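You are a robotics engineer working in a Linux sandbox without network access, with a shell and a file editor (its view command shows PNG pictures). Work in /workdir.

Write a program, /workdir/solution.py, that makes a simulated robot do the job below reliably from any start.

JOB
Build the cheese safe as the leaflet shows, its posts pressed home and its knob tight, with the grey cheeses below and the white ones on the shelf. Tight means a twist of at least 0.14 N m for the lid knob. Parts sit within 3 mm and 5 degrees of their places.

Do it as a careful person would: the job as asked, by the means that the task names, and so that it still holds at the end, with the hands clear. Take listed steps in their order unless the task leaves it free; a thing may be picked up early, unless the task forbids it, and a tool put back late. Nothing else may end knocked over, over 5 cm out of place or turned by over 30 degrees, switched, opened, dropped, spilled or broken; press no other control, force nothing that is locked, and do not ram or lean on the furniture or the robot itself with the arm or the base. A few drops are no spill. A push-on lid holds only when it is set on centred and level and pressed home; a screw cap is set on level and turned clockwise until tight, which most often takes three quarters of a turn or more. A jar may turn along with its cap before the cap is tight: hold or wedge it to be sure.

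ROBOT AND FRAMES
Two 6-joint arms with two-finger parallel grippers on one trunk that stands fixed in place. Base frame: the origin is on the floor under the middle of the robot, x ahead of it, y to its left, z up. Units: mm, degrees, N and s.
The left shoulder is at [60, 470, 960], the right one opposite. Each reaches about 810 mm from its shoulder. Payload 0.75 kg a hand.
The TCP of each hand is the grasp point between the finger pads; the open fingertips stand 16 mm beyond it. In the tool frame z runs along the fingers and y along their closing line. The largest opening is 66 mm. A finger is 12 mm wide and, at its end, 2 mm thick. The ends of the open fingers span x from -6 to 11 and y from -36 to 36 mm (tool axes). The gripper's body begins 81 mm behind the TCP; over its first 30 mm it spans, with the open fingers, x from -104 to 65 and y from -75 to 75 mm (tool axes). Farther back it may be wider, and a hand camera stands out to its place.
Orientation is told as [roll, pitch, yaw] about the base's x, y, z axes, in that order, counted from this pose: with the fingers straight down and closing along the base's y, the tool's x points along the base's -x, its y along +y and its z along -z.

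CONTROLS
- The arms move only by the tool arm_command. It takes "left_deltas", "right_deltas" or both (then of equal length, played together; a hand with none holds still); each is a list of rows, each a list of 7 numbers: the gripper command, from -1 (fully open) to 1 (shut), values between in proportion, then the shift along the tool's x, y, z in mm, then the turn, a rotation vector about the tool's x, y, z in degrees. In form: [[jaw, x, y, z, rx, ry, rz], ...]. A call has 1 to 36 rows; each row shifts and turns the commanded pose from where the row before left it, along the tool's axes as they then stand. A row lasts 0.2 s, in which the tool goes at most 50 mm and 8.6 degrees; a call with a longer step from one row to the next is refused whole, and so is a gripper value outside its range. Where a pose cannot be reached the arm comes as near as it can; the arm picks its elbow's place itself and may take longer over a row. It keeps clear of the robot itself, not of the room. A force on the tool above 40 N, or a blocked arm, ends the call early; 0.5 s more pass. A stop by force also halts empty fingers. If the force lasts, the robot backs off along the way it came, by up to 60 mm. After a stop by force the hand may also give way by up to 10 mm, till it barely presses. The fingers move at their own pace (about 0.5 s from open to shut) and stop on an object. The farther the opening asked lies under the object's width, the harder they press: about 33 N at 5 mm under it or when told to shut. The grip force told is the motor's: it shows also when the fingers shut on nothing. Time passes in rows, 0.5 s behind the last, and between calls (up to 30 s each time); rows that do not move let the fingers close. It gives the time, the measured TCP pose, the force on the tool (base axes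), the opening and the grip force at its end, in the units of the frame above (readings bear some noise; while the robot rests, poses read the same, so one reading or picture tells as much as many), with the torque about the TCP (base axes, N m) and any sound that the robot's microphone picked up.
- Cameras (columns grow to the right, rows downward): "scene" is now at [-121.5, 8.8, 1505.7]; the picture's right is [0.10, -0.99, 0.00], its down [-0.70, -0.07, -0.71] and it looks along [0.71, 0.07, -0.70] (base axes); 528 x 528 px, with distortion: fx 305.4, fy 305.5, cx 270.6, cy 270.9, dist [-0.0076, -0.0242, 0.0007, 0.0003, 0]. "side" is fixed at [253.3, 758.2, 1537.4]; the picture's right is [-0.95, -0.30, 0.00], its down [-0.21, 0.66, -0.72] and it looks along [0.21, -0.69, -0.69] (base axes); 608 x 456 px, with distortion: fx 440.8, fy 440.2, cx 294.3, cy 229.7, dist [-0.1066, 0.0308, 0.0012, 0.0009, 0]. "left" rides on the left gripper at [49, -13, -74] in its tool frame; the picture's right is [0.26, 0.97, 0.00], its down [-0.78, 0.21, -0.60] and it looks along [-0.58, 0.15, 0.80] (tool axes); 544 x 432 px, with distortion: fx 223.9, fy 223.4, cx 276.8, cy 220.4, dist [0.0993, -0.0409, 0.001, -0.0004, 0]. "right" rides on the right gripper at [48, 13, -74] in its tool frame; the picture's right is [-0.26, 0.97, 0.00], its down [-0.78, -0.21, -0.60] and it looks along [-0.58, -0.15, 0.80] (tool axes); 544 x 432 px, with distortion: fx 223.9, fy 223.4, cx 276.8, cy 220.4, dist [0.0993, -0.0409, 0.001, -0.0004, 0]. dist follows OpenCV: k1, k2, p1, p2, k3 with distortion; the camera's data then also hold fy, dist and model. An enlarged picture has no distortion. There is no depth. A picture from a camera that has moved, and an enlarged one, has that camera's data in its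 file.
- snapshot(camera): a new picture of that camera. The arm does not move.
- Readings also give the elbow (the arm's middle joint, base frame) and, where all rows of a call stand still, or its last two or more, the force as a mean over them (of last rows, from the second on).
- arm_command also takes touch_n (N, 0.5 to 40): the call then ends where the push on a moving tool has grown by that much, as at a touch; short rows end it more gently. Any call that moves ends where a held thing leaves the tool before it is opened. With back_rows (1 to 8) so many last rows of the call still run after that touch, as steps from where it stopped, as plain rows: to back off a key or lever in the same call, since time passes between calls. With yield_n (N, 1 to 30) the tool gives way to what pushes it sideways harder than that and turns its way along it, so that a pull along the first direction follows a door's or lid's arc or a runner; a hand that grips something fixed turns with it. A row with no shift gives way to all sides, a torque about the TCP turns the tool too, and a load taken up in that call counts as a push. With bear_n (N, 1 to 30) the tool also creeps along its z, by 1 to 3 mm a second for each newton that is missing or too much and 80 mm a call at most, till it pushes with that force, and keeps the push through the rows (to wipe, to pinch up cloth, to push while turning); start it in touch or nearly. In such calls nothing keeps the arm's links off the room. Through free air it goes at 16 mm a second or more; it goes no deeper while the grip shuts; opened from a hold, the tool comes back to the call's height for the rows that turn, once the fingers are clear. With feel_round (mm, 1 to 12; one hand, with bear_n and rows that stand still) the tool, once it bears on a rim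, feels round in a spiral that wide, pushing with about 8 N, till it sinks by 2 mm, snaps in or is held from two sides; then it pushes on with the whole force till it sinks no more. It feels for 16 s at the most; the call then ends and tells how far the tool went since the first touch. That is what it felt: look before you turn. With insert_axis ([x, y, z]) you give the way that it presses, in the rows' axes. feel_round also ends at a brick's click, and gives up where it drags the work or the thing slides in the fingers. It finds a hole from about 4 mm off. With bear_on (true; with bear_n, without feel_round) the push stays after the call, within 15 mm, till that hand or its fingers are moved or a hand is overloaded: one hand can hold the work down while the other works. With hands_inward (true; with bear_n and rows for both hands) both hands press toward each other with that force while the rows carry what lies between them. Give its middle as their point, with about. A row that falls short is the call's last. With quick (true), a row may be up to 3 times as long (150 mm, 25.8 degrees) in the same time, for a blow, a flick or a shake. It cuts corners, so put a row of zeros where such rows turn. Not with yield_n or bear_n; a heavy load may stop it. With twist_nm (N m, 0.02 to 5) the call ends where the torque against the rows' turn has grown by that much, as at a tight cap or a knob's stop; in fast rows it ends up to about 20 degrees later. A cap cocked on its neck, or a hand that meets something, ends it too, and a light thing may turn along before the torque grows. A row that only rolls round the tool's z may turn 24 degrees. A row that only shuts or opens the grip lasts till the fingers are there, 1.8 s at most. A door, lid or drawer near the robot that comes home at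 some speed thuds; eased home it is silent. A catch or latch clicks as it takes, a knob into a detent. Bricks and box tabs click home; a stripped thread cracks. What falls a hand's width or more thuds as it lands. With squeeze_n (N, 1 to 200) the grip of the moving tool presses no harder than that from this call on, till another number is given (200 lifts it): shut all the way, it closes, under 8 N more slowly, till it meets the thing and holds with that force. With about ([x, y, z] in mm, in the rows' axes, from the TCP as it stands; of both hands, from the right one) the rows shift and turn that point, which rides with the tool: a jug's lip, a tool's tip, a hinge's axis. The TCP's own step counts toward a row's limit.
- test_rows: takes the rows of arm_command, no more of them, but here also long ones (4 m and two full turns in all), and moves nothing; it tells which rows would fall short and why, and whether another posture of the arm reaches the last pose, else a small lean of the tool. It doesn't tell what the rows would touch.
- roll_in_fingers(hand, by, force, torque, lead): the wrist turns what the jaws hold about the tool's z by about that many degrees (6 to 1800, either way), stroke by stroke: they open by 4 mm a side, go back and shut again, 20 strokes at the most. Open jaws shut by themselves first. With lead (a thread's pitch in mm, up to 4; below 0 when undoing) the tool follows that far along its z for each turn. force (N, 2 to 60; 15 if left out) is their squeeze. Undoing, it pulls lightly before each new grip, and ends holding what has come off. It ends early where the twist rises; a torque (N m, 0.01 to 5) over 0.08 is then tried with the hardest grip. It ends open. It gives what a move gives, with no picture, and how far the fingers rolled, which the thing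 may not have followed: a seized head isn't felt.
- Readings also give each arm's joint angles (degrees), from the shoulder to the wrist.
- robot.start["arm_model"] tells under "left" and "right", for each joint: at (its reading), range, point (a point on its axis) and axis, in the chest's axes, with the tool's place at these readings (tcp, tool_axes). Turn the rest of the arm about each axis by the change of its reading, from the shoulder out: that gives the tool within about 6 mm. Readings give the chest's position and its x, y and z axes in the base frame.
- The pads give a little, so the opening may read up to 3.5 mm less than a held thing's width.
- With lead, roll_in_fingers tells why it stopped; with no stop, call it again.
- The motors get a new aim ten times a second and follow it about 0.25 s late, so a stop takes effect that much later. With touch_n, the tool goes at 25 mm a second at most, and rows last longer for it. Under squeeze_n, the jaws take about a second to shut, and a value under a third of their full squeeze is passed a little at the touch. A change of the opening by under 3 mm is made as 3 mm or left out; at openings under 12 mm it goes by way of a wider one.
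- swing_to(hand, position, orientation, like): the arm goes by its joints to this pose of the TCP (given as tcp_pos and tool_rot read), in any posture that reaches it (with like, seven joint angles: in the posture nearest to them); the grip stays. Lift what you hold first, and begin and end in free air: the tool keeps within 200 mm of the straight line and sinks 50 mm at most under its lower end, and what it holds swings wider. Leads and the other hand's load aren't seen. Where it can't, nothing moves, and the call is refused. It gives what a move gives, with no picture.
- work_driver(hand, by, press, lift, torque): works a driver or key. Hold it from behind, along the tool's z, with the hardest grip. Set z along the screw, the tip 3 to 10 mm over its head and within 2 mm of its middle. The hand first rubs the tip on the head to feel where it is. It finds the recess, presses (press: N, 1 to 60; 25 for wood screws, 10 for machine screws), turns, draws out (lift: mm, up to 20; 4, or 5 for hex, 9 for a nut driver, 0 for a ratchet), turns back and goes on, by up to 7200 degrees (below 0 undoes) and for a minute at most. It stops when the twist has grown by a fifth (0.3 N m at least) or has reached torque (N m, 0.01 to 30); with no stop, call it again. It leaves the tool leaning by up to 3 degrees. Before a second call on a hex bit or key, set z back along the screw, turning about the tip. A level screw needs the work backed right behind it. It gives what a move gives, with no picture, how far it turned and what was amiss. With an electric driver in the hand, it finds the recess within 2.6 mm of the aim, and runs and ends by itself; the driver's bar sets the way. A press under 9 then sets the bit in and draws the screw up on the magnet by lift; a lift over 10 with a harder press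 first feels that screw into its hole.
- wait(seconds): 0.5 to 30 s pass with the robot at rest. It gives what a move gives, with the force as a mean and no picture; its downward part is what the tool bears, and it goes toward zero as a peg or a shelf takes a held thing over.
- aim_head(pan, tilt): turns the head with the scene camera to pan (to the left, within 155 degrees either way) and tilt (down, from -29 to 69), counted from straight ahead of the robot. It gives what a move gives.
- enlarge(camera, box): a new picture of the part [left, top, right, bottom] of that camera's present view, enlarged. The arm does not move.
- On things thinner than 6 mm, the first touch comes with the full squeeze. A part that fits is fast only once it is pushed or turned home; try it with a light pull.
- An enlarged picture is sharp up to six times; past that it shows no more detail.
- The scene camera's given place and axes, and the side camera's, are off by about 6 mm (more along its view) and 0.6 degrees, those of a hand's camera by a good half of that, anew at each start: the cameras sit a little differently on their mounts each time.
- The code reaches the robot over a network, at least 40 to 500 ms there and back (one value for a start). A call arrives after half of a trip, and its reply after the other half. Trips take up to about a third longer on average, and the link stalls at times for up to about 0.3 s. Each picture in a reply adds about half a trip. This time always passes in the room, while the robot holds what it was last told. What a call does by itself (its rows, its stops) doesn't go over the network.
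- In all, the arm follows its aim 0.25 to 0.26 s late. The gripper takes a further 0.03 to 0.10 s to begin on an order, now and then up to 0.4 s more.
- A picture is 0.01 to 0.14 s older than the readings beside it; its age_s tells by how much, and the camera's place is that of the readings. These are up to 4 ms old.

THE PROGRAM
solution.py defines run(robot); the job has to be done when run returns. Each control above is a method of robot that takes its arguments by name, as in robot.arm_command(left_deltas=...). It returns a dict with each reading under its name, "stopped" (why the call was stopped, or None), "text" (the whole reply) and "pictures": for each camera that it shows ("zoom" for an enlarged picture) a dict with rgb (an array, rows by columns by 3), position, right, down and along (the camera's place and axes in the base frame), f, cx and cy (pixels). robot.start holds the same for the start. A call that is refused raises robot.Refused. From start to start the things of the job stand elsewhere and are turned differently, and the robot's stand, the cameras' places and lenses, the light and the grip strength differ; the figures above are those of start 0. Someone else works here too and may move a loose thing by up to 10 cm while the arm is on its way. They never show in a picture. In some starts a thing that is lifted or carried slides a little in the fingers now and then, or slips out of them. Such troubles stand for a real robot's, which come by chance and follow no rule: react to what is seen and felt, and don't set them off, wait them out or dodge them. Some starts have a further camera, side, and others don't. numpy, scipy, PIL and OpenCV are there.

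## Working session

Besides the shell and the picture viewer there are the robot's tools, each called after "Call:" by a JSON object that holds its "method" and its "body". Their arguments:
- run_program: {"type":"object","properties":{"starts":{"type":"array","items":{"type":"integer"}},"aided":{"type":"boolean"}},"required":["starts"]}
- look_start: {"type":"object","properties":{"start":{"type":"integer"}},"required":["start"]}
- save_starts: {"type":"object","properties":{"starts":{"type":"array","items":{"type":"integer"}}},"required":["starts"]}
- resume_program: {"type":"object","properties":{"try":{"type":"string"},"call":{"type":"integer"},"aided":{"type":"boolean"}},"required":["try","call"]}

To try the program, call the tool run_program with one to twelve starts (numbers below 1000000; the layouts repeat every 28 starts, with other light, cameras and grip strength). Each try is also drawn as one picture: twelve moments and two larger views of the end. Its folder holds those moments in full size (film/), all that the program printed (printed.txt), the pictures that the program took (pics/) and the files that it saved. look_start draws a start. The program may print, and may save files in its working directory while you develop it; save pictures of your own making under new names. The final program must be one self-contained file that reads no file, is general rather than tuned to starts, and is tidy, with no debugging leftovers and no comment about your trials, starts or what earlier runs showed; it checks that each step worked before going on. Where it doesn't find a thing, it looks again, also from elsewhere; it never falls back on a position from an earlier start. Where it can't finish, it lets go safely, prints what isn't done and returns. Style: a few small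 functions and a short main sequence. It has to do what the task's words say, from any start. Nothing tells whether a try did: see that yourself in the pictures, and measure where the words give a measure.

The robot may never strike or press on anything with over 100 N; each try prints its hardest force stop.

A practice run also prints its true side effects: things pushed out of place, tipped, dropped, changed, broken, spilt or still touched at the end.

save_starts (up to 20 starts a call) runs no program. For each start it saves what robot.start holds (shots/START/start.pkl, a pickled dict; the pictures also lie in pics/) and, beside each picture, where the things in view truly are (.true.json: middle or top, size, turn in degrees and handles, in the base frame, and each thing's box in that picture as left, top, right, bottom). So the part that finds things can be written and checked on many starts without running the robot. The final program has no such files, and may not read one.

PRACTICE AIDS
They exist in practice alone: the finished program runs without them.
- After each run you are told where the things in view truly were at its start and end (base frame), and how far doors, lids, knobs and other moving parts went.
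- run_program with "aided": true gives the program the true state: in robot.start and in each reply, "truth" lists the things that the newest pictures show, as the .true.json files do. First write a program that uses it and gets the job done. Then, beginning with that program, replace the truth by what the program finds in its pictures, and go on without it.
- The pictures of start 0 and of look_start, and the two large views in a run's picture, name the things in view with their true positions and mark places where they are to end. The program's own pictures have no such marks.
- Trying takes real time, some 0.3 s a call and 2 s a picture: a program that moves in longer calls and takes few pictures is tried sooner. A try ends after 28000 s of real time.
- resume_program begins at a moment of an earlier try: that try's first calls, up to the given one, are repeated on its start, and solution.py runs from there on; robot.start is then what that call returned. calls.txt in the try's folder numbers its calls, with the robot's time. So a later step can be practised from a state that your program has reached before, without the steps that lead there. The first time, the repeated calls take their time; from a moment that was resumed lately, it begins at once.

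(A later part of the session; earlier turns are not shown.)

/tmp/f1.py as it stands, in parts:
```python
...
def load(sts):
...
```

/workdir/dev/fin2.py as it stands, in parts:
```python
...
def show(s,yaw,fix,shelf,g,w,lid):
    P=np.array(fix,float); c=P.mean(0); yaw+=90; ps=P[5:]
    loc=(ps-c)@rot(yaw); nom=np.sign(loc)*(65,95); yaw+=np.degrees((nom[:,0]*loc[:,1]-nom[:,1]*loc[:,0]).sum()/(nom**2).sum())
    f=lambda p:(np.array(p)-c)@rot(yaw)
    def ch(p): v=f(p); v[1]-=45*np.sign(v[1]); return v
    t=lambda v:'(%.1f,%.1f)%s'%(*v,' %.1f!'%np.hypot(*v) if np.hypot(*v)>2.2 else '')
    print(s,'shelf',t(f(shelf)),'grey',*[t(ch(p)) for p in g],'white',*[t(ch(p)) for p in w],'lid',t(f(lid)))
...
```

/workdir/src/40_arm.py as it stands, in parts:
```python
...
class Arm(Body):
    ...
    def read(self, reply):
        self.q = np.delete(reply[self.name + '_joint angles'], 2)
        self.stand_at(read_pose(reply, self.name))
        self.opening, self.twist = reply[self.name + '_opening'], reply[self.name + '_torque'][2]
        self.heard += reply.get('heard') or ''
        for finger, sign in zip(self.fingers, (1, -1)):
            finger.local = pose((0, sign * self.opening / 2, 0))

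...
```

Call:
{"method": "run_program", "body": {"starts": [197,200,203,206,209,212,215,217,219,221], "aided": false}}

```text
start 197: the program ran to its end; ended at 2126 s after 1588 calls; force stops 0; side effects: none; picture: runs/035_start197/film.png
truly, at the start (base frame, mm): cheese safe base middle [560.0, 130.0, 805.0], turned -90.0 degrees; end panel middle [596.0, 350.0, 848.0], turned -90.0 degrees; long panel middle [665.0, 380.0, 848.0], turned -90.0 degrees; end panel middle [596.0, -90.0, 848.0], turned -90.0 degrees; long panel middle [665.0, -120.0, 848.0], turned -90.0 degrees; slatted shelf middle [475.0, 495.0, 805.0], turned 0.0 degrees; grey goat cheese middle [510.0, 300.0, 800.0], turned -90.0 degrees; grey goat cheese middle [387.0, 379.0, 800.0], turned 71.0 degrees; white goat cheese middle [411.0, 282.0, 800.0], turned -90.0 degrees; white goat cheese middle [510.0, 385.0, 800.0], turned -90.0 degrees; cheese safe lid middle [468.0, -165.0, 797.0], turned -90.0 degrees; corner post middle [405.0, 220.0, 857.0], turned 180.0 degrees; corner post middle [405.0, 160.0, 857.0], turned 180.0 degrees; corner post middle [405.0, 100.0, 857.0], turned 180.0 degrees; corner post middle [405.0, 40.0, 857.0], turned 180.0 degrees; lid knob middle [620.0, -292.0, 802.0], turned 72.0 degrees
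truly, at the end (base frame, mm): cheese safe base middle [527.0, 110.0, 805.0], turned -90.0 degrees; end panel middle [527.0, 200.0, 890.0], turned 0.0 degrees; long panel middle [592.0, 109.0, 890.0], turned -90.0 degrees; end panel middle [528.0, 19.0, 890.0], turned 180.0 degrees; long panel middle [462.0, 109.0, 890.0], turned -90.0 degrees; slatted shelf middle [526.0, 109.0, 915.0], turned -90.0 degrees; grey goat cheese middle [526.0, 155.0, 842.0], turned 51.0 degrees; grey goat cheese middle [525.0, 64.0, 842.0], turned 80.0 degrees; white goat cheese middle [525.0, 64.0, 915.0], turned -49.0 degrees; white goat cheese middle [525.0, 153.0, 915.0], turned -78.0 degrees; cheese safe lid middle [527.0, 109.0, 961.0], turned -91.0 degrees; corner post middle [592.0, 205.0, 883.0], turned -90.0 degrees; corner post middle [592.0, 15.0, 883.0], turned -89.0 degrees; corner post middle [462.0, 204.0, 883.0], turned 180.0 degrees; corner post middle [462.0, 14.0, 883.0], turned -180.0 degrees; lid knob middle [527.0, 109.0, 983.0], turned 136.0 degrees

start 200: the program ran to its end; ended at 2039 s after 1517 calls; force stops 0; side effects: none; picture: runs/035_start200/film.png
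truly, at the start (base frame, mm): cheese safe base middle [560.0, 30.0, 805.0], turned -90.0 degrees; end panel middle [596.0, 250.0, 848.0], turned -90.0 degrees; long panel middle [665.0, 280.0, 848.0], turned -90.0 degrees; end panel middle [596.0, -190.0, 848.0], turned -90.0 degrees; long panel middle [665.0, -220.0, 848.0], turned -90.0 degrees; slatted shelf middle [475.0, 395.0, 805.0], turned 0.0 degrees; grey goat cheese middle [535.0, 197.0, 800.0], turned -145.0 degrees; grey goat cheese middle [391.0, 269.0, 800.0], turned -96.0 degrees; white goat cheese middle [422.0, 200.0, 800.0], turned -90.0 degrees; white goat cheese middle [510.0, 285.0, 800.0], turned -90.0 degrees; cheese safe lid middle [485.0, -216.0, 797.0], turned -88.0 degrees; corner post middle [405.0, 120.0, 857.0], turned 180.0 degrees; corner post middle [405.0, 60.0, 857.0], turned 180.0 degrees; corner post middle [405.0, 0.0, 857.0], turned 180.0 degrees; corner post middle [405.0, -60.0, 857.0], turned 180.0 degrees; lid knob middle [566.0, -373.0, 802.0], turned 100.0 degrees
truly, at the end (base frame, mm): cheese safe base middle [534.0, 39.0, 805.0], turned -81.0 degrees; end panel middle [521.0, 129.0, 890.0], turned 9.0 degrees; long panel middle [599.0, 49.0, 890.0], turned -81.0 degrees; end panel middle [548.0, -51.0, 890.0], turned -171.0 degrees; long panel middle [470.0, 29.0, 890.0], turned -81.0 degrees; slatted shelf middle [535.0, 38.0, 915.0], turned -81.0 degrees; grey goat cheese middle [528.0, 84.0, 842.0], turned -91.0 degrees; grey goat cheese middle [541.0, -6.0, 842.0], turned 164.0 degrees; white goat cheese middle [529.0, 83.0, 915.0], turned -71.0 degrees; white goat cheese middle [542.0, -6.0, 915.0], turned -91.0 degrees; cheese safe lid middle [535.0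, 38.0, 961.0], turned -82.0 degrees; corner post middle [584.0, 143.0, 883.0], turned -81.0 degrees; corner post middle [456.0, 123.0, 883.0], turned -171.0 degrees; corner post middle [485.0, -64.0, 883.0], turned 99.0 degrees; corner post middle [613.0, -45.0, 883.0], turned 98.0 degrees; lid knob middle [535.0, 38.0, 983.0], turned -177.0 degrees

start 203: the program ran to its end; ended at 2162 s after 1542 calls; force stops 0; side effects: none; picture: runs/035_start203/film.png
truly, at the start (base frame, mm): cheese safe base middle [560.0, 30.0, 805.0], turned -90.0 degrees; end panel middle [596.0, 250.0, 848.0], turned -90.0 degrees; long panel middle [665.0, 280.0, 848.0], turned -90.0 degrees; end panel middle [596.0, -190.0, 848.0], turned -90.0 degrees; long panel middle [665.0, -220.0, 848.0], turned -90.0 degrees; slatted shelf middle [475.0, 395.0, 805.0], turned 0.0 degrees; grey goat cheese middle [510.0, 200.0, 800.0], turned -90.0 degrees; grey goat cheese middle [452.0, 291.0, 800.0], turned -4.0 degrees; white goat cheese middle [422.0, 200.0, 800.0], turned -90.0 degrees; white goat cheese middle [532.0, 269.0, 800.0], turned 87.0 degrees; cheese safe lid middle [468.0, -265.0, 797.0], turned -90.0 degrees; corner post middle [405.0, 120.0, 857.0], turned -180.0 degrees; corner post middle [405.0, 60.0, 857.0], turned -180.0 degrees; corner post middle [405.0, 0.0, 857.0], turned -180.0 degrees; corner post middle [405.0, -60.0, 857.0], turned -180.0 degrees; lid knob middle [605.0, -345.0, 802.0], turned 180.0 degrees
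truly, at the end (base frame, mm): cheese safe base middle [526.0, 42.0, 805.0], turned -77.0 degrees; end panel middle [505.0, 130.0, 890.0], turned 13.0 degrees; long panel middle [589.0, 56.0, 890.0], turned -77.0 degrees; end panel middle [546.0, -46.0, 890.0], turned -167.0 degrees; long panel middle [463.0, 28.0, 890.0], turned -77.0 degrees; slatted shelf middle [525.0, 42.0, 915.0], turned -76.0 degrees; grey goat cheese middle [516.0, 86.0, 842.0], turned 12.0 degrees; grey goat cheese middle [535.0, -2.0, 842.0], turned 8.0 degrees; white goat cheese middle [535.0, -3.0, 915.0], turned -65.0 degrees; white goat cheese middle [514.0, 84.0, 915.0], turned 29.0 degrees; cheese safe lid middle [524.0, 43.0, 961.0], turned -77.0 degrees; corner post middle [568.0, 149.0, 883.0], turned -77.0 degrees; corner post middle [441.0, 120.0, 883.0], turned -76.0 degrees; corner post middle [484.0, -65.0, 883.0], turned 103.0 degrees; corner post middle [611.0, -36.0, 883.0], turned 103.0 degrees; lid knob middle [524.0, 43.0, 983.0], turned -168.0 degrees

start 206: the program ran to its end; ended at 2282 s after 1556 calls; force stops 0; side effects: none; picture: runs/035_start206/film.png
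truly, at the start (base frame, mm): cheese safe base middle [560.0, 30.0, 805.0], turned -90.0 degrees; end panel middle [596.0, 250.0, 848.0], turned -90.0 degrees; long panel middle [665.0, 280.0, 848.0], turned -90.0 degrees; end panel middle [596.0, -190.0, 848.0], turned -90.0 degrees; long panel middle [665.0, -220.0, 848.0], turned -90.0 degrees; slatted shelf middle [475.0, 395.0, 805.0], turned 0.0 degrees; grey goat cheese middle [510.0, 200.0, 800.0], turned -90.0 degrees; grey goat cheese middle [422.0, 285.0, 800.0], turned -90.0 degrees; white goat cheese middle [422.0, 200.0, 800.0], turned -90.0 degrees; white goat cheese middle [510.0, 285.0, 800.0], turned -90.0 degrees; cheese safe lid middle [445.0, -262.0, 797.0], turned 76.0 degrees; corner post middle [405.0, 120.0, 857.0], turned 180.0 degrees; corner post middle [405.0, 60.0, 857.0], turned 180.0 degrees; corner post middle [405.0, 0.0, 857.0], turned -180.0 degrees; corner post middle [405.0, -60.0, 857.0], turned 180.0 degrees; lid knob middle [594.0, -285.0, 802.0], turned -132.0 degrees
truly, at the end (base frame, mm): cheese safe base middle [524.0, 44.0, 805.0], turned -76.0 degrees; end panel middle [504.0, 132.0, 890.0], turned 14.0 degrees; long panel middle [588.0, 59.0, 890.0], turned -76.0 degrees; end panel middle [546.0, -44.0, 890.0], turned -166.0 degrees; long panel middle [462.0, 28.0, 890.0], turned -76.0 degrees; slatted shelf middle [525.0, 44.0, 915.0], turned -76.0 degrees; grey goat cheese middle [514.0, 88.0, 842.0], turned 11.0 degrees; grey goat cheese middle [535.0, 0.0, 842.0], turned -109.0 degrees; white goat cheese middle [515.0, 88.0, 915.0], turned -38.0 degrees; white goat cheese middle [537.0, 1.0, 915.0], turned -90.0 degrees; cheese safe lid middle [526.0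, 43.0, 961.0], turned 103.0 degrees; corner post middle [565.0, 152.0, 883.0], turned -76.0 degrees; corner post middle [439.0, 121.0, 883.0], turned -77.0 degrees; corner post middle [483.0, -64.0, 883.0], turned 102.0 degrees; corner post middle [610.0, -33.0, 883.0], turned 103.0 degrees; lid knob middle [526.0, 43.0, 983.0], turned -152.0 degrees

start 209: the program ran to its end; ended at 2239 s after 1612 calls; force stops 0; side effects: none; picture: runs/035_start209/film.png
truly, at the start (base frame, mm): cheese safe base middle [560.0, 30.0, 805.0], turned -90.0 degrees; end panel middle [596.0, 250.0, 848.0], turned -90.0 degrees; long panel middle [665.0, 280.0, 848.0], turned -90.0 degrees; end panel middle [596.0, -190.0, 848.0], turned -90.0 degrees; long panel middle [665.0, -220.0, 848.0], turned -90.0 degrees; slatted shelf middle [475.0, 395.0, 805.0], turned 0.0 degrees; grey goat cheese middle [510.0, 200.0, 800.0], turned -90.0 degrees; grey goat cheese middle [403.0, 272.0, 800.0], turned -6.0 degrees; white goat cheese middle [422.0, 200.0, 800.0], turned -90.0 degrees; white goat cheese middle [528.0, 288.0, 800.0], turned -78.0 degrees; cheese safe lid middle [468.0, -265.0, 797.0], turned -90.0 degrees; corner post middle [405.0, 120.0, 857.0], turned 180.0 degrees; corner post middle [405.0, 60.0, 857.0], turned 180.0 degrees; corner post middle [405.0, 0.0, 857.0], turned 180.0 degrees; corner post middle [405.0, -60.0, 857.0], turned 180.0 degrees; lid knob middle [602.0, -313.0, 802.0], turned -111.0 degrees
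truly, at the end (base frame, mm): cheese safe base middle [518.0, 43.0, 805.0], turned -79.0 degrees; end panel middle [500.0, 133.0, 890.0], turned 11.0 degrees; long panel middle [582.0, 56.0, 890.0], turned -79.0 degrees; end panel middle [535.0, -46.0, 890.0], turned -169.0 degrees; long panel middle [455.0, 30.0, 890.0], turned -79.0 degrees; slatted shelf middle [518.0, 44.0, 915.0], turned -79.0 degrees; grey goat cheese middle [508.0, 87.0, 842.0], turned 15.0 degrees; grey goat cheese middle [528.0, 0.0, 842.0], turned -24.0 degrees; white goat cheese middle [526.0, 0.0, 915.0], turned -69.0 degrees; white goat cheese middle [510.0, 87.0, 915.0], turned -120.0 degrees; cheese safe lid middle [518.0, 42.0, 961.0], turned -79.0 degrees; corner post middle [563.0, 149.0, 883.0], turned -79.0 degrees; corner post middle [436.0, 124.0, 883.0], turned -79.0 degrees; corner post middle [473.0, -62.0, 883.0], turned 101.0 degrees; corner post middle [600.0, -37.0, 883.0], turned 102.0 degrees; lid knob middle [518.0, 42.0, 983.0], turned -63.0 degrees

start 212: the program ran to its end; ended at 2996 s after 2017 calls; force stops 0; side effects: none; picture: runs/035_start212/film.png
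truly, at the start (base frame, mm): cheese safe base middle [560.0, -20.0, 805.0], turned -90.0 degrees; end panel middle [596.0, 200.0, 848.0], turned -90.0 degrees; long panel middle [665.0, 230.0, 848.0], turned -90.0 degrees; end panel middle [596.0, -240.0, 848.0], turned -90.0 degrees; long panel middle [665.0, -270.0, 848.0], turned -90.0 degrees; slatted shelf middle [475.0, 345.0, 805.0], turned 0.0 degrees; grey goat cheese middle [510.0, 150.0, 800.0], turned -90.0 degrees; grey goat cheese middle [387.0, 250.0, 800.0], turned -96.0 degrees; white goat cheese middle [388.0, 129.0, 800.0], turned 92.0 degrees; white goat cheese middle [510.0, 235.0, 800.0], turned -90.0 degrees; cheese safe lid middle [450.0, -294.0, 797.0], turned -81.0 degrees; corner post middle [405.0, 70.0, 857.0], turned 180.0 degrees; corner post middle [405.0, 10.0, 857.0], turned 180.0 degrees; corner post middle [405.0, -50.0, 857.0], turned 180.0 degrees; corner post middle [405.0, -110.0, 857.0], turned 180.0 degrees; lid knob middle [615.0, -393.0, 802.0], turned 6.0 degrees
truly, at the end (base frame, mm): cheese safe base middle [522.0, -23.0, 805.0], turned -104.0 degrees; end panel middle [544.0, 65.0, 890.0], turned -14.0 degrees; long panel middle [459.0, -8.0, 890.0], turned -104.0 degrees; end panel middle [501.0, -111.0, 890.0], turned 166.0 degrees; long panel middle [585.0, -38.0, 890.0], turned -104.0 degrees; slatted shelf middle [523.0, -24.0, 915.0], turned 76.0 degrees; grey goat cheese middle [534.0, 21.0, 842.0], turned 38.0 degrees; grey goat cheese middle [511.0, -67.0, 842.0], turned -178.0 degrees; white goat cheese middle [512.0, -67.0, 915.0], turned 98.0 degrees; white goat cheese middle [532.0, 20.0, 915.0], turned -106.0 degrees; cheese safe lid middle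 [522.0, -22.0, 961.0], turned -105.0 degrees; corner post middle [607.0, 54.0, 883.0], turned -104.0 degrees; corner post middle [481.0, 85.0, 883.0], turned -104.0 degrees; corner post middle [436.0, -100.0, 883.0], turned 77.0 degrees; corner post middle [563.0, -131.0, 883.0], turned 77.0 degrees; lid knob middle [522.0, -22.0, 983.0], turned 21.0 degrees

start 215: the program ran to its end; ended at 2889 s after 1822 calls; force stops 0; side effects: none; picture: runs/035_start215/film.png
truly, at the start (base frame, mm): cheese safe base middle [560.0, 130.0, 805.0], turned -90.0 degrees; end panel middle [596.0, 350.0, 848.0], turned -90.0 degrees; long panel middle [665.0, 380.0, 848.0], turned -90.0 degrees; end panel middle [596.0, -90.0, 848.0], turned -90.0 degrees; long panel middle [665.0, -120.0, 848.0], turned -90.0 degrees; slatted shelf middle [475.0, 495.0, 805.0], turned 0.0 degrees; grey goat cheese middle [510.0, 300.0, 800.0], turned -90.0 degrees; grey goat cheese middle [384.0, 390.0, 800.0], turned 61.0 degrees; white goat cheese middle [376.0, 317.0, 800.0], turned -95.0 degrees; white goat cheese middle [510.0, 385.0, 800.0], turned -90.0 degrees; cheese safe lid middle [452.0, -109.0, 797.0], turned -180.0 degrees; corner post middle [405.0, 220.0, 857.0], turned 180.0 degrees; corner post middle [405.0, 160.0, 857.0], turned 180.0 degrees; corner post middle [405.0, 100.0, 857.0], turned 180.0 degrees; corner post middle [405.0, 40.0, 857.0], turned 180.0 degrees; lid knob middle [602.0, -222.0, 802.0], turned 162.0 degrees
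truly, at the end (base frame, mm): cheese safe base middle [526.0, 109.0, 805.0], turned -95.0 degrees; end panel middle [534.0, 199.0, 890.0], turned -5.0 degrees; long panel middle [591.0, 103.0, 890.0], turned -95.0 degrees; end panel middle [519.0, 19.0, 890.0], turned 175.0 degrees; long panel middle [462.0, 114.0, 890.0], turned -95.0 degrees; slatted shelf middle [527.0, 110.0, 915.0], turned 85.0 degrees; grey goat cheese middle [531.0, 154.0, 842.0], turned 55.0 degrees; grey goat cheese middle [523.0, 64.0, 842.0], turned -71.0 degrees; white goat cheese middle [524.0, 64.0, 915.0], turned 112.0 degrees; white goat cheese middle [532.0, 155.0, 915.0], turned -85.0 degrees; cheese safe lid middle [527.0, 109.0, 961.0], turned -96.0 degrees; corner post middle [600.0, 198.0, 883.0], turned -95.0 degrees; corner post middle [583.0, 9.0, 883.0], turned -94.0 degrees; corner post middle [470.0, 210.0, 883.0], turned 174.0 degrees; corner post middle [453.0, 20.0, 883.0], turned -95.0 degrees; lid knob middle [527.0, 109.0, 983.0], turned 155.0 degrees

start 217: the program ran to its end; ended at 2380 s after 1497 calls; force stops 0; side effects: none; picture: runs/035_start217/film.png
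truly, at the start (base frame, mm): cheese safe base middle [560.0, 30.0, 805.0], turned -90.0 degrees; end panel middle [596.0, 250.0, 848.0], turned -90.0 degrees; long panel middle [665.0, 280.0, 848.0], turned -90.0 degrees; end panel middle [596.0, -190.0, 848.0], turned -90.0 degrees; long panel middle [665.0, -220.0, 848.0], turned -90.0 degrees; slatted shelf middle [475.0, 395.0, 805.0], turned 0.0 degrees; grey goat cheese middle [531.0, 188.0, 800.0], turned -174.0 degrees; grey goat cheese middle [437.0, 276.0, 800.0], turned 17.0 degrees; white goat cheese middle [422.0, 200.0, 800.0], turned -90.0 degrees; white goat cheese middle [538.0, 272.0, 800.0], turned 1.0 degrees; cheese safe lid middle [468.0, -265.0, 797.0], turned -90.0 degrees; corner post middle [405.0, 120.0, 857.0], turned -180.0 degrees; corner post middle [405.0, 60.0, 857.0], turned -180.0 degrees; corner post middle [405.0, 0.0, 857.0], turned -180.0 degrees; corner post middle [405.0, -60.0, 857.0], turned -180.0 degrees; lid knob middle [615.0, -308.0, 802.0], turned 73.0 degrees
truly, at the end (base frame, mm): cheese safe base middle [520.0, 25.0, 805.0], turned -78.0 degrees; end panel middle [501.0, 113.0, 890.0], turned 12.0 degrees; long panel middle [584.0, 38.0, 890.0], turned -78.0 degrees; end panel middle [539.0, -64.0, 890.0], turned -168.0 degrees; long panel middle [456.0, 11.0, 890.0], turned -78.0 degrees; slatted shelf middle [520.0, 23.0, 915.0], turned -78.0 degrees; grey goat cheese middle [511.0, 69.0, 842.0], turned -127.0 degrees; grey goat cheese middle [529.0, -20.0, 842.0], turned 20.0 degrees; white goat cheese middle [530.0, -21.0, 915.0], turned -68.0 degrees; white goat cheese middle [511.0, 68.0, 915.0], turned -37.0 degrees; cheese safe lid middle [520.0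, 25.0, 961.0], turned -80.0 degrees; corner post middle [564.0, 131.0, 883.0], turned -78.0 degrees; corner post middle [437.0, 104.0, 883.0], turned -168.0 degrees; corner post middle [476.0, -82.0, 883.0], turned 102.0 degrees; corner post middle [603.0, -55.0, 883.0], turned 102.0 degrees; lid knob middle [520.0, 25.0, 983.0], turned 90.0 degrees

start 219: the program ran to its end; ended at 3332 s after 2127 calls; force stops 0; side effects: none; picture: runs/035_start219/film.png
truly, at the start (base frame, mm): cheese safe base middle [560.0, 30.0, 805.0], turned -90.0 degrees; end panel middle [596.0, 250.0, 848.0], turned -90.0 degrees; long panel middle [665.0, 280.0, 848.0], turned -90.0 degrees; end panel middle [596.0, -190.0, 848.0], turned -90.0 degrees; long panel middle [665.0, -220.0, 848.0], turned -90.0 degrees; slatted shelf middle [475.0, 395.0, 805.0], turned 0.0 degrees; grey goat cheese middle [510.0, 200.0, 800.0], turned -90.0 degrees; grey goat cheese middle [422.0, 285.0, 800.0], turned -90.0 degrees; white goat cheese middle [422.0, 200.0, 800.0], turned -90.0 degrees; white goat cheese middle [495.0, 277.0, 800.0], turned 33.0 degrees; cheese safe lid middle [468.0, -265.0, 797.0], turned -90.0 degrees; corner post middle [405.0, 120.0, 857.0], turned -180.0 degrees; corner post middle [405.0, 60.0, 857.0], turned -180.0 degrees; corner post middle [405.0, 0.0, 857.0], turned -180.0 degrees; corner post middle [405.0, -60.0, 857.0], turned -180.0 degrees; lid knob middle [615.0, -385.0, 802.0], turned 68.0 degrees
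truly, at the end (base frame, mm): cheese safe base middle [546.0, 86.0, 805.0], turned -46.0 degrees; end panel middle [482.0, 151.0, 890.0], turned 44.0 degrees; long panel middle [592.0, 132.0, 890.0], turned -46.0 degrees; end panel middle [610.0, 22.0, 890.0], turned -136.0 degrees; long panel middle [499.0, 41.0, 890.0], turned -46.0 degrees; slatted shelf middle [545.0, 87.0, 915.0], turned -45.0 degrees; grey goat cheese middle [515.0, 118.0, 842.0], turned -45.0 degrees; grey goat cheese middle [577.0, 53.0, 842.0], turned -144.0 degrees; white goat cheese middle [513.0, 120.0, 915.0], turned -32.0 degrees; white goat cheese middle [576.0, 54.0, 915.0], turned 66.0 degrees; cheese safe lid middle [543.0, 86.0, 961.0], turned -46.0 degrees; corner post middle [526.0, 200.0, 883.0], turned -46.0 degrees; corner post middle [433.0, 109.0, 883.0], turned -46.0 degrees; corner post middle [566.0, -27.0, 883.0], turned 135.0 degrees; corner post middle [659.0, 64.0, 883.0], turned 134.0 degrees; lid knob middle [543.0, 86.0, 985.0], turned 45.0 degrees
Not done: tightening the knob and all that follows (the lid is not where it was).

start 221: the program ran to its end; ended at 2229 s after 1581 calls; force stops 0; side effects: none; picture: runs/035_start221/film.png
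truly, at the start (base frame, mm): cheese safe base middle [560.0, 30.0, 805.0], turned -90.0 degrees; end panel middle [596.0, 250.0, 848.0], turned -90.0 degrees; long panel middle [665.0, 280.0, 848.0], turned -90.0 degrees; end panel middle [596.0, -190.0, 848.0], turned -90.0 degrees; long panel middle [665.0, -220.0, 848.0], turned -90.0 degrees; slatted shelf middle [475.0, 395.0, 805.0], turned 0.0 degrees; grey goat cheese middle [519.0, 190.0, 800.0], turned -111.0 degrees; grey goat cheese middle [449.0, 286.0, 800.0], turned -88.0 degrees; white goat cheese middle [381.0, 223.0, 800.0], turned 19.0 degrees; white goat cheese middle [529.0, 302.0, 800.0], turned -1.0 degrees; cheese safe lid middle [468.0, -265.0, 797.0], turned -90.0 degrees; corner post middle [405.0, 120.0, 857.0], turned 180.0 degrees; corner post middle [405.0, 60.0, 857.0], turned 180.0 degrees; corner post middle [405.0, 0.0, 857.0], turned 180.0 degrees; corner post middle [405.0, -60.0, 857.0], turned 180.0 degrees; lid knob middle [603.0, -284.0, 802.0], turned -87.0 degrees
truly, at the end (base frame, mm): cheese safe base middle [530.0, 30.0, 805.0], turned -76.0 degrees; end panel middle [509.0, 118.0, 890.0], turned 14.0 degrees; long panel middle [593.0, 46.0, 890.0], turned -76.0 degrees; end panel middle [552.0, -58.0, 890.0], turned -166.0 degrees; long panel middle [467.0, 15.0, 890.0], turned -76.0 degrees; slatted shelf middle [530.0, 31.0, 915.0], turned -76.0 degrees; grey goat cheese middle [519.0, 74.0, 842.0], turned -48.0 degrees; grey goat cheese middle [540.0, -13.0, 842.0], turned -46.0 degrees; white goat cheese middle [540.0, -12.0, 915.0], turned -57.0 degrees; white goat cheese middle [519.0, 75.0, 915.0], turned -57.0 degrees; cheese safe lid middle [531.0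, 30.0, 961.0], turned -77.0 degrees; corner post middle [570.0, 138.0, 883.0], turned -77.0 degrees; corner post middle [444.0, 107.0, 883.0], turned -167.0 degrees; corner post middle [489.0, -78.0, 883.0], turned 103.0 degrees; corner post middle [615.0, -47.0, 883.0], turned 104.0 degrees; lid knob middle [531.0, 30.0, 983.0], turned -84.0 degrees
```

```bash
cd /workdir && cat > dev/fin3.py <<'E'
exec(open('/workdir/dev/fin2.py').read().split("if __name__")[0])
show(197,-90,[(527,110),(527,200),(592,109),(528,19),(462,109),(592,205),(592,15),(462,204),(462,14)],(526,109),[(526,155),(525,64)],[(525,64),(525,153)],(527,109))
show(200,-81,[(534,39),(521,129),(599,49),(548,-51),(470,29),(584,143),(456,123),(485,-64),(613,-45)],(535,38),[(528,84),(541,-6)],[(529,83),(542,-6)],(535,38))
show(203,-77,[(526,42),(505,130),(589,56),(546,-46),(463,28),(568,149),(441,120),(484,-65),(611,-36)],(525,42),[(516,86),(535,-2)],[(535,-3),(514,84)],(524,43))
show(206,-76,[(524,44),(504,132),(588,59),(546,-44),(462,28),(565,152),(439,121),(483,-64),(610,-33)],(525,44),[(514,88),(535,0)],[(515,88),(537,1)],(526,43))
show(209,-79,[(518,43),(500,133),(582,56),(535,-46),(455,30),(563,149),(436,124),(473,-62),(600,-37)],(518,44),[(508,87),(528,0)],[(526,0),(510,87)],(518,42))
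show(212,-104,[(522,-23),(544,65),(459,-8),(501,-111),(585,-38),(607,54),(481,85),(436,-100),(563,-131)],(523,-24),[(534,21),(511,-67)],[(512,-67),(532,20)],(522,-22))
show(215,-95,[(526,109),(534,199),(591,103),(519,19),(462,114),(600,198),(583,9),(470,210),(453,20)],(527,110),[(531,154),(523,64)],[(524,64),(532,155)],(527,109))
show(217,-78,[(520,25),(501,113),(584,38),(539,-64),(456,11),(564,131),(437,104),(476,-82),(603,-55)],(520,23),[(511,69),(529,-20)],[(530,-21),(511,68)],(520,25))
show(219,-46,[(546,86),(482,151),(592,132),(610,22),(499,41),(526,200),(433,109),(566,-27),(659,64)],(545,87),[(515,118),(577,53)],[(513,120),(576,54)],(543,86))
show(221,-76,[(530,30),(509,118),(593,46),(552,-58),(467,15),(570,138),(444,107),(489,-78),(615,-47)],(530,31),[(519,74),(540,-13)],[(540,-12),(519,75)],(531,30))
E
python3 dev/fin3.py; tail -150 runs/035_start219/calls.txt | cut -c1-150 | awk 'NR%3==0' | head -60; ls runs/035_start219/pics | tail -3; ls runs/035_start219/film
```

```text
197 shelf (-1.1,-0.4) grey (-1.0,0.6) (-2.2,-0.4) 2.3! white (-2.2,-0.4) 2.3! (-2.0,-1.4) 2.5! lid (-0.1,-0.4)
200 shelf (0.4,-1.2) grey (0.5,0.3) (-0.4,-0.6) white (1.3,-0.8) (0.6,-0.7) lid (0.4,-1.2)
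203 shelf (-0.9,0.2) grey (0.3,0.1) (-1.0,0.1) white (-1.3,-0.9) (-2.1,-1.4) 2.5! lid (-1.6,1.4)
206 shelf (0.5,0.0) grey (0.1,0.4) (-0.2,-0.1) white (1.1,0.1) (2.0,0.4) lid (1.2,-1.2)
209 shelf (0.1,0.7) grey (-1.3,-0.2) (1.4,0.5) white (-0.6,0.9) (0.6,-0.6) lid (-0.3,-1.3)
212 shelf (1.2,-0.7) grey (1.3,0.6) (-0.3,-0.4) white (0.6,-0.1) (-0.4,-0.9) lid (-0.2,1.0)
215 shelf (0.5,1.0) grey (0.5,0.2) (0.6,-0.1) white (1.6,-0.0) (1.4,1.3) lid (0.6,0.0)
217 shelf (-0.3,-1.5) grey (0.4,0.3) (-0.4,-0.5) white (0.4,-1.6) (0.1,-0.6) lid (0.1,0.4)
219 shelf (-0.2,1.0) grey (-0.0,-0.8) (-1.1,-0.7) white (-0.0,2.0) (-1.2,0.8) lid (-2.4,1.7) 2.9!
221 shelf (0.3,0.8) grey (-0.2,0.2) (-0.4,0.7) white (-0.2,1.7) (0.1,1.2) lid (1.1,-0.4)
1980 2758.1 s enlarge
1983 2777.2 s arm_command
1986 2784.3 s enlarge
1989 2792.3 s arm_command
1992 2793.0 s enlarge
1995 2806.9 s arm_command
1998 2809.3 s swing_to
2001 2819.6 s enlarge
2004 2834.7 s swing_to
2007 2847.3 s enlarge
2010 2859.5 s enlarge
2013 2873.1 s enlarge
2016 2892.9 s arm_command
2019 2906.2 s arm_command
2022 2919.0 s arm_command
2025 2933.6 s arm_command
2028 2952.5 s arm_command
2031 2962.3 s arm_command
2034 2964.4 s swing_to
2037 2970.3 s enlarge
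2040 2983.0 s arm_command
2043 2985.8 s enlarge
2046 2997.8 s arm_command
2049 2998.5 s enlarge
2052 3026.9 s arm_command
2055 3039.5 s arm_command
2058 3054.0 s arm_command
2061 3072.3 s arm_command
2064 3083.4 s arm_command
2067 3097.1 s swing_to
2070 3111.9 s swing_to
2073 3125.6 s swing_to
2076 3136.4 s swing_to
2079 3142.8 s enlarge
2082 3150.6 s enlarge
2085 3167.2 s swing_to
2088 3179.8 s enlarge
2091 3192.5 s enlarge
2094 3206.9 s enlarge
2097 3227.2 s arm_command
2100 3240.5 s arm_command
2103 3253.2 s arm_command
2106 3267.5 s arm_command
2109 3286.3 s arm_command
2112 3295.3 s arm_command
2115 3297.4 s swing_to
2118 3303.9 s enlarge
2121 3316.6 s arm_command
2124 3319.2 s enlarge
2127 3331.4 s arm_command
998_zoom.png
999_zoom.json
999_zoom.png
00_0s.png
01_91s.png
02_194s.png
03_308s.png
04_491s.png
05_755s.png
06_1154s.png
07_1428s.png
08_1765s.png
09_2172s.png
10_2970s.png
11_3332s.png
```

View /workdir/runs/035_start219/film.png

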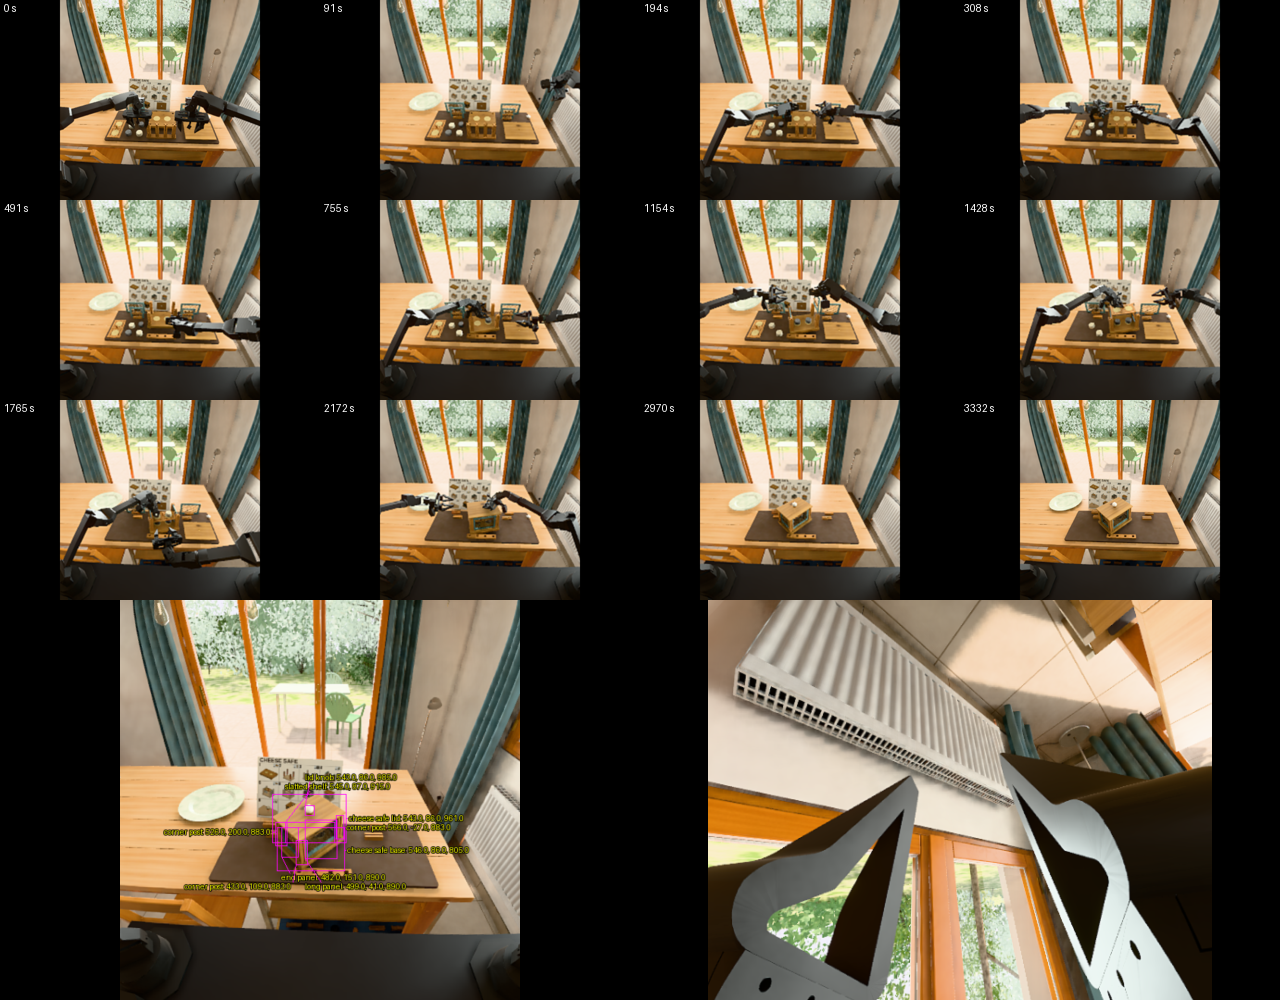

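```bash
cd /workdir/runs/035_start219 && awk '$2>2100 && $2<2900' calls.txt | awk '{printf "%s:%d:%s ", $1,$2,substr($4,1,3)}' | fold -w 220 | head -50; ls pics | wc -l; ls pics | sort -n | tail -4; cat pics/$(ls pics | sort -n | grep json | tail -1); cat ../../mont.py
```

```text
1587:2100:arm 1588:2102:arm 1589:2103:swi 1590:2103:enl 1591:2104:enl 1592:2104:enl 1593:2107:arm 1594:2109:arm 1595:2109:enl 1596:2109:enl 1597:2109:enl 1598:2113:swi 1599:2121:arm 1600:2124:arm 1601:2125:swi 1602:2132:
arm 1603:2132:enl 1604:2134:arm 1605:2134:enl 1606:2137:arm 1607:2138:swi 1608:2139:swi 1609:2139:swi 1610:2140:swi 1611:2141:enl 1612:2142:arm 1613:2144:arm 1614:2144:enl 1615:2144:enl 1616:2145:arm 1617:2146:swi 1618:2
155:arm 1619:2156:arm 1620:2157:swi 1621:2165:arm 1622:2166:arm 1623:2166:enl 1624:2167:enl 1625:2167:enl 1626:2169:swi 1627:2170:swi 1628:2171:swi 1629:2172:swi 1630:2173:swi 1631:2174:swi 1632:2174:swi 1633:2175:swi 16
34:2175:enl 1635:2176:enl 1636:2176:enl 1637:2178:swi 1638:2179:swi 1639:2180:swi 1640:2181:swi 1641:2181:enl 1642:2181:enl 1643:2182:enl 1644:2184:swi 1645:2185:swi 1646:2185:swi 1647:2186:swi 1648:2187:enl 1649:2187:en
l 1650:2187:enl 1651:2189:swi 1652:2190:swi 1653:2190:enl 1654:2191:enl 1655:2191:enl 1656:2193:arm 1657:2194:swi 1658:2195:swi 1659:2195:enl 1660:2196:enl 1661:2196:enl 1662:2198:swi 1663:2199:swi 1664:2199:enl 1665:219
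9:enl 1666:2200:enl 1667:2202:swi 1668:2202:enl 1669:2202:enl 1670:2202:enl 1671:2205:arm 1672:2207:arm 1673:2207:enl 1674:2207:enl 1675:2207:enl 1676:2209:enl 1677:2209:enl 1678:2210:enl 1679:2212:swi 1680:2220:arm 1681
:2222:arm 1682:2222:swi 1683:2230:arm 1684:2238:arm 1685:2240:arm 1686:2240:enl 1687:2242:arm 1688:2242:enl 1689:2245:arm 1690:2245:swi 1691:2246:enl 1692:2248:arm 1693:2249:arm 1694:2249:enl 1695:2250:enl 1696:2251:arm 
1697:2252:swi 1698:2260:arm 1699:2268:arm 1700:2271:arm 1701:2272:swi 1702:2280:arm 1703:2282:arm 1704:2282:enl 1705:2283:enl 1706:2283:enl 1707:2286:arm 1708:2287:swi 1709:2288:swi 1710:2289:swi 1711:2290:swi 1712:2290:
swi 1713:2291:swi 1714:2292:swi 1715:2293:swi 1716:2293:enl 1717:2294:enl 1718:2294:enl 1719:2296:swi 1720:2297:swi 1721:2298:swi 1722:2299:swi 1723:2300:swi 1724:2300:enl 1725:2301:enl 1726:2301:enl 1727:2303:swi 1728:2
304:swi 1729:2305:swi 1730:2306:swi 1731:2306:enl 1732:2307:enl 1733:2307:enl 1734:2310:swi 1735:2310:swi 1736:2311:swi 1737:2312:swi 1738:2312:enl 1739:2313:enl 1740:2313:enl 1741:2316:swi 1742:2316:swi 1743:2317:swi 17
44:2318:swi 1745:2319:swi 1746:2320:swi 1747:2321:swi 1748:2322:swi 1749:2322:enl 1750:2322:enl 1751:2323:enl 1752:2325:swi 1753:2326:arm 1754:2327:swi 1755:2333:arm 1756:2333:enl 1757:2333:enl 1758:2334:enl 1759:2336:sw
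i 1760:2337:swi 1761:2338:swi 1762:2338:enl 1763:2338:enl 1764:2339:enl 1765:2341:swi 1766:2342:swi 1767:2343:swi 1768:2344:swi 1769:2345:swi 1770:2346:swi 1771:2347:swi 1772:2347:enl 1773:2347:enl 1774:2347:enl 1775:235
0:arm 1776:2351:swi 1777:2352:swi 1778:2352:enl 1779:2353:enl 1780:2353:enl 1781:2355:swi 1782:2356:swi 1783:2374:arm 1784:2375:swi 1785:2375:enl 1786:2376:enl 1787:2376:enl 1788:2378:arm 1789:2380:arm 1790:2381:enl 1791
:2381:enl 1792:2381:enl 1793:2384:swi 1794:2391:arm 1795:2395:arm 1796:2396:swi 1797:2403:arm 1798:2403:enl 1799:2404:enl 1800:2407:arm 1801:2408:swi 1802:2410:arm 1803:2411:arm 1804:2413:arm 1805:2414:arm 1806:2416:arm 
1807:2417:arm 1808:2418:arm 1809:2420:arm 1810:2421:arm 1811:2422:arm 1812:2424:arm 1813:2425:arm 1814:2430:arm 1815:2430:enl 1816:2430:enl 1817:2432:swi 1818:2433:swi 1819:2434:swi 1820:2435:swi 1821:2436:swi 1822:2437:
swi 1823:2438:arm 1824:2440:arm 1825:2441:arm 1826:2442:arm 1827:2444:arm 1828:2445:arm 1829:2446:arm 1830:2448:arm 1831:2449:arm 1832:2450:arm 1833:2452:arm 1834:2453:arm 1835:2458:arm 1836:2458:enl 1837:2458:enl 1838:2
460:arm 1839:2461:swi 1840:2462:swi 1841:2463:swi 1842:2464:swi 1843:2465:arm 1844:2467:arm 1845:2468:arm 1846:2469:arm 1847:2471:arm 1848:2472:arm 1849:2473:arm 1850:2475:arm 1851:2476:arm 1852:2478:arm 1853:2479:arm 18
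54:2480:arm 1855:2485:arm 1856:2485:enl 1857:2485:enl 1858:2487:arm 1859:2488:swi 1860:2489:swi 1861:2491:arm 1862:2492:arm 1863:2493:arm 1864:2495:arm 1865:2496:arm 1866:2498:arm 1867:2499:arm 1868:2500:arm 1869:2502:ar
m 1870:2503:arm 1871:2504:arm 1872:2505:arm 1873:2506:arm 1874:2511:arm 1875:2511:enl 1876:2512:enl 1877:2515:arm 1878:2516:swi 1879:2517:swi 1880:2518:arm 1881:2519:swi 1882:2520:swi 1883:2521:arm 1884:2522:swi 1885:252
3:swi 1886:2524:arm 1887:2525:swi 1888:2526:arm 1889:2528:arm 1890:2529:swi 1891:2537:arm 1892:2539:arm 1893:2540:swi 1894:2548:arm 1895:2550:arm 1896:2550:enl 1897:2551:enl 1898:2555:arm 1899:2556:swi 1900:2557:swi 1901
:2558:arm 1902:2559:swi 1903:2560:swi 1904:2561:arm 1905:2562:swi 1906:2563:arm 1907:2564:swi 1908:2565:swi 1909:2566:arm 1910:2568:arm 1911:2569:swi 1912:2577:arm 1913:2578:arm 1914:2579:swi 1915:2587:arm 1916:2590:arm 
1917:2590:enl 1918:2590:enl 1919:2594:arm 1920:2595:swi 1921:2596:swi 1922:2597:arm 1923:2598:swi 1924:2598:swi 1925:2599:swi 1926:2600:swi 1927:2601:swi 1928:2602:swi 1929:2604:arm 1930:2606:arm 1931:2606:arm 1932:2607:
arm 1933:2608:arm 1934:2609:arm 1935:2610:arm 1936:2611:arm 1937:2612:arm 1938:2614:arm 1939:2615:arm 1940:2617:arm 1941:2619:arm 1942:2620:arm 1943:2622:arm 1944:2623:arm 1945:2624:arm 1946:2626:arm 1947:2631:arm 1948:2
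631:enl 1949:2631:enl 1950:2633:arm 1951:2635:arm 1952:2636:swi 1953:2644:arm 1954:2645:arm 1955:2645:enl 1956:2646:enl 1957:2646:enl 1958:2662:swi 1959:2670:arm 1960:2674:arm 1961:2675:enl 1962:2683:swi 1963:2686:arm 19
64:2686:enl 1965:2696:swi 1966:2699:arm 1967:2700:enl 1968:2708:swi 1969:2716:arm 1970:2719:arm 1971:2720:swi 1972:2728:arm 1973:2732:arm 1974:2732:enl 1975:2741:swi 1976:2744:arm 1977:2744:enl 1978:2754:swi 1979:2758:ar
m 1980:2758:enl 1981:2767:swi 1982:2775:arm 1983:2777:arm 1984:2778:swi 1985:2784:arm 1986:2784:enl 1987:2784:enl 1988:2786:swi 1989:2792:arm 1990:2792:enl 1991:2792:enl 1992:2793:enl 1993:2796:swi 1994:2804:arm 1995:280
6:arm 1996:2807:enl 1997:2807:enl 1998:2809:swi 1999:2817:arm 2000:2819:arm 2001:2819:enl 2002:2819:enl 2003:2820:enl 2004:2834:swi 2005:2842:arm 2006:2847:arm 2007:2847:enl 2008:2855:swi 2009:2859:arm 2010:2859:enl 2011
:2869:swi 2012:2872:arm 2013:2873:enl 2014:2882:swi 2015:2890:arm 2016:2892:arm 2017:2893:swi 1478
2195_zoom.json
2195_zoom.png
2196_zoom.json
2196_zoom.png
{"position": [-115.8, 3.2, 1516.5], "right": [0.0355, -0.9994, 0.0], "down": [-0.6081, -0.0216, -0.7936], "along": [0.7931, 0.0281, -0.6085], "f": 1413.8, "cx": 293.8, "cy": 155.6, "age_s": 0.031}import sys, cv2, numpy as np
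def mont(files, cols, out='/tmp/m.png', scale=1.0, label=True):
    ims=[cv2.imread(f) if isinstance(f,str) else f for f in files]
    h=max(i.shape[0] for i in ims); w=max(i.shape[1] for i in ims)
    rows=(len(ims)+cols-1)//cols
    M=np.zeros((rows*h,cols*w,3),np.uint8)
    for k,i in enumerate(ims):
        i=i.copy()
        if label and isinstance(files[k],str): cv2.putText(i,files[k].split('/')[-1][:-4],(4,16),0,0.55,(255,0,255),1,cv2.LINE_AA)
        M[(k//cols)*h:(k//cols)*h+i.shape[0],(k%cols)*w:(k%cols)*w+i.shape[1]]=i
    if scale!=1: M=cv2.resize(M,None,fx=scale,fy=scale,interpolation=cv2.INTER_AREA if scale<1 else cv2.INTER_CUBIC)
    cv2.imwrite(out,M)
if __name__=='__main__':
    mont(sys.argv[3:],int(sys.argv[1]),scale=float(sys.argv[2]))
```

```bash
cd /workdir/runs/035_start219/pics && python3 - <<'E'
import glob,json,sys
sys.path.insert(0,'/workdir')
from mont import mont
fs=sorted(glob.glob('*.png'),key=lambda f:int(f.split('_')[0]))
print(len(fs)); 
rows=[]
for f in fs:
    n=int(f.split('_')[0])
    if 1820<n<2040:
        j=json.load(open(f[:-4]+'.json')); rows.append((f,j)); print(f[:-4],[round(x) for x in j['position']],round(j['f']),end=' | ')
E
```

```text
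739
1821_zoom [528, -6, 1098] 221 | 1822_zoom [-116, 3, 1516] 1767 | 1823_zoom [463, 280, 1150] 571 | 1827_zoom [530, -5, 1093] 221 | 1828_zoom [-116, 3, 1516] 1764 | 1829_zoom [463, 280, 1150] 571 | 1837_zoom [529, -1, 1095] 221 | 1838_zoom [-116, 3, 1516] 1767 | 1839_zoom [462, 281, 1151] 571 | 1843_zoom [528, -1, 1082] 221 | 1844_zoom [-116, 3, 1516] 1764 | 1845_zoom [462, 281, 1151] 571 | 1850_zoom [522, -6, 1079] 221 | 1851_zoom [-116, 3, 1516] 1764 | 1852_zoom [462, 282, 1152] 571 | 1855_zoom [506, -36, 1117] 221 | 1856_zoom [-116, 3, 1516] 1764 | 1857_zoom [462, 282, 1152] 571 | 1863_zoom [403, -3, 1042] 221 | 1864_zoom [-116, 3, 1516] 1490 | 1881_zoom [436, -2, 1010] 221 | 1882_zoom [-116, 3, 1516] 1492 | 1902_zoom [435, 4, 1008] 221 | 1903_zoom [-116, 3, 1516] 1484 | 1922_zoom [443, 15, 1008] 221 | 1923_zoom [-116, 3, 1516] 1450 | 1941_zoom [447, 26, 1009] 221 | 1942_zoom [-116, 3, 1516] 1445 | 1963_zoom [429, 41, 1041] 221 | 1964_zoom [-116, 3, 1516] 1445 | 1984_zoom [432, 33, 1033] 221 | 1985_zoom [-116, 3, 1516] 1426 | 2015_zoom [473, 44, 1001] 221 | 2016_zoom [-116, 3, 1516] 1418 | 2022_zoom [-116, 3, 1516] 824 | 2023_zoom [-116, 3, 1516] 837 | 2024_zoom [-116, 3, 1516] 879 | 2029_zoom [426, 350, 1156] 221 | 2032_zoom [525, 274, 1151] 221 | 2035_zoom [442, 83, 1154] 221 | 
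```

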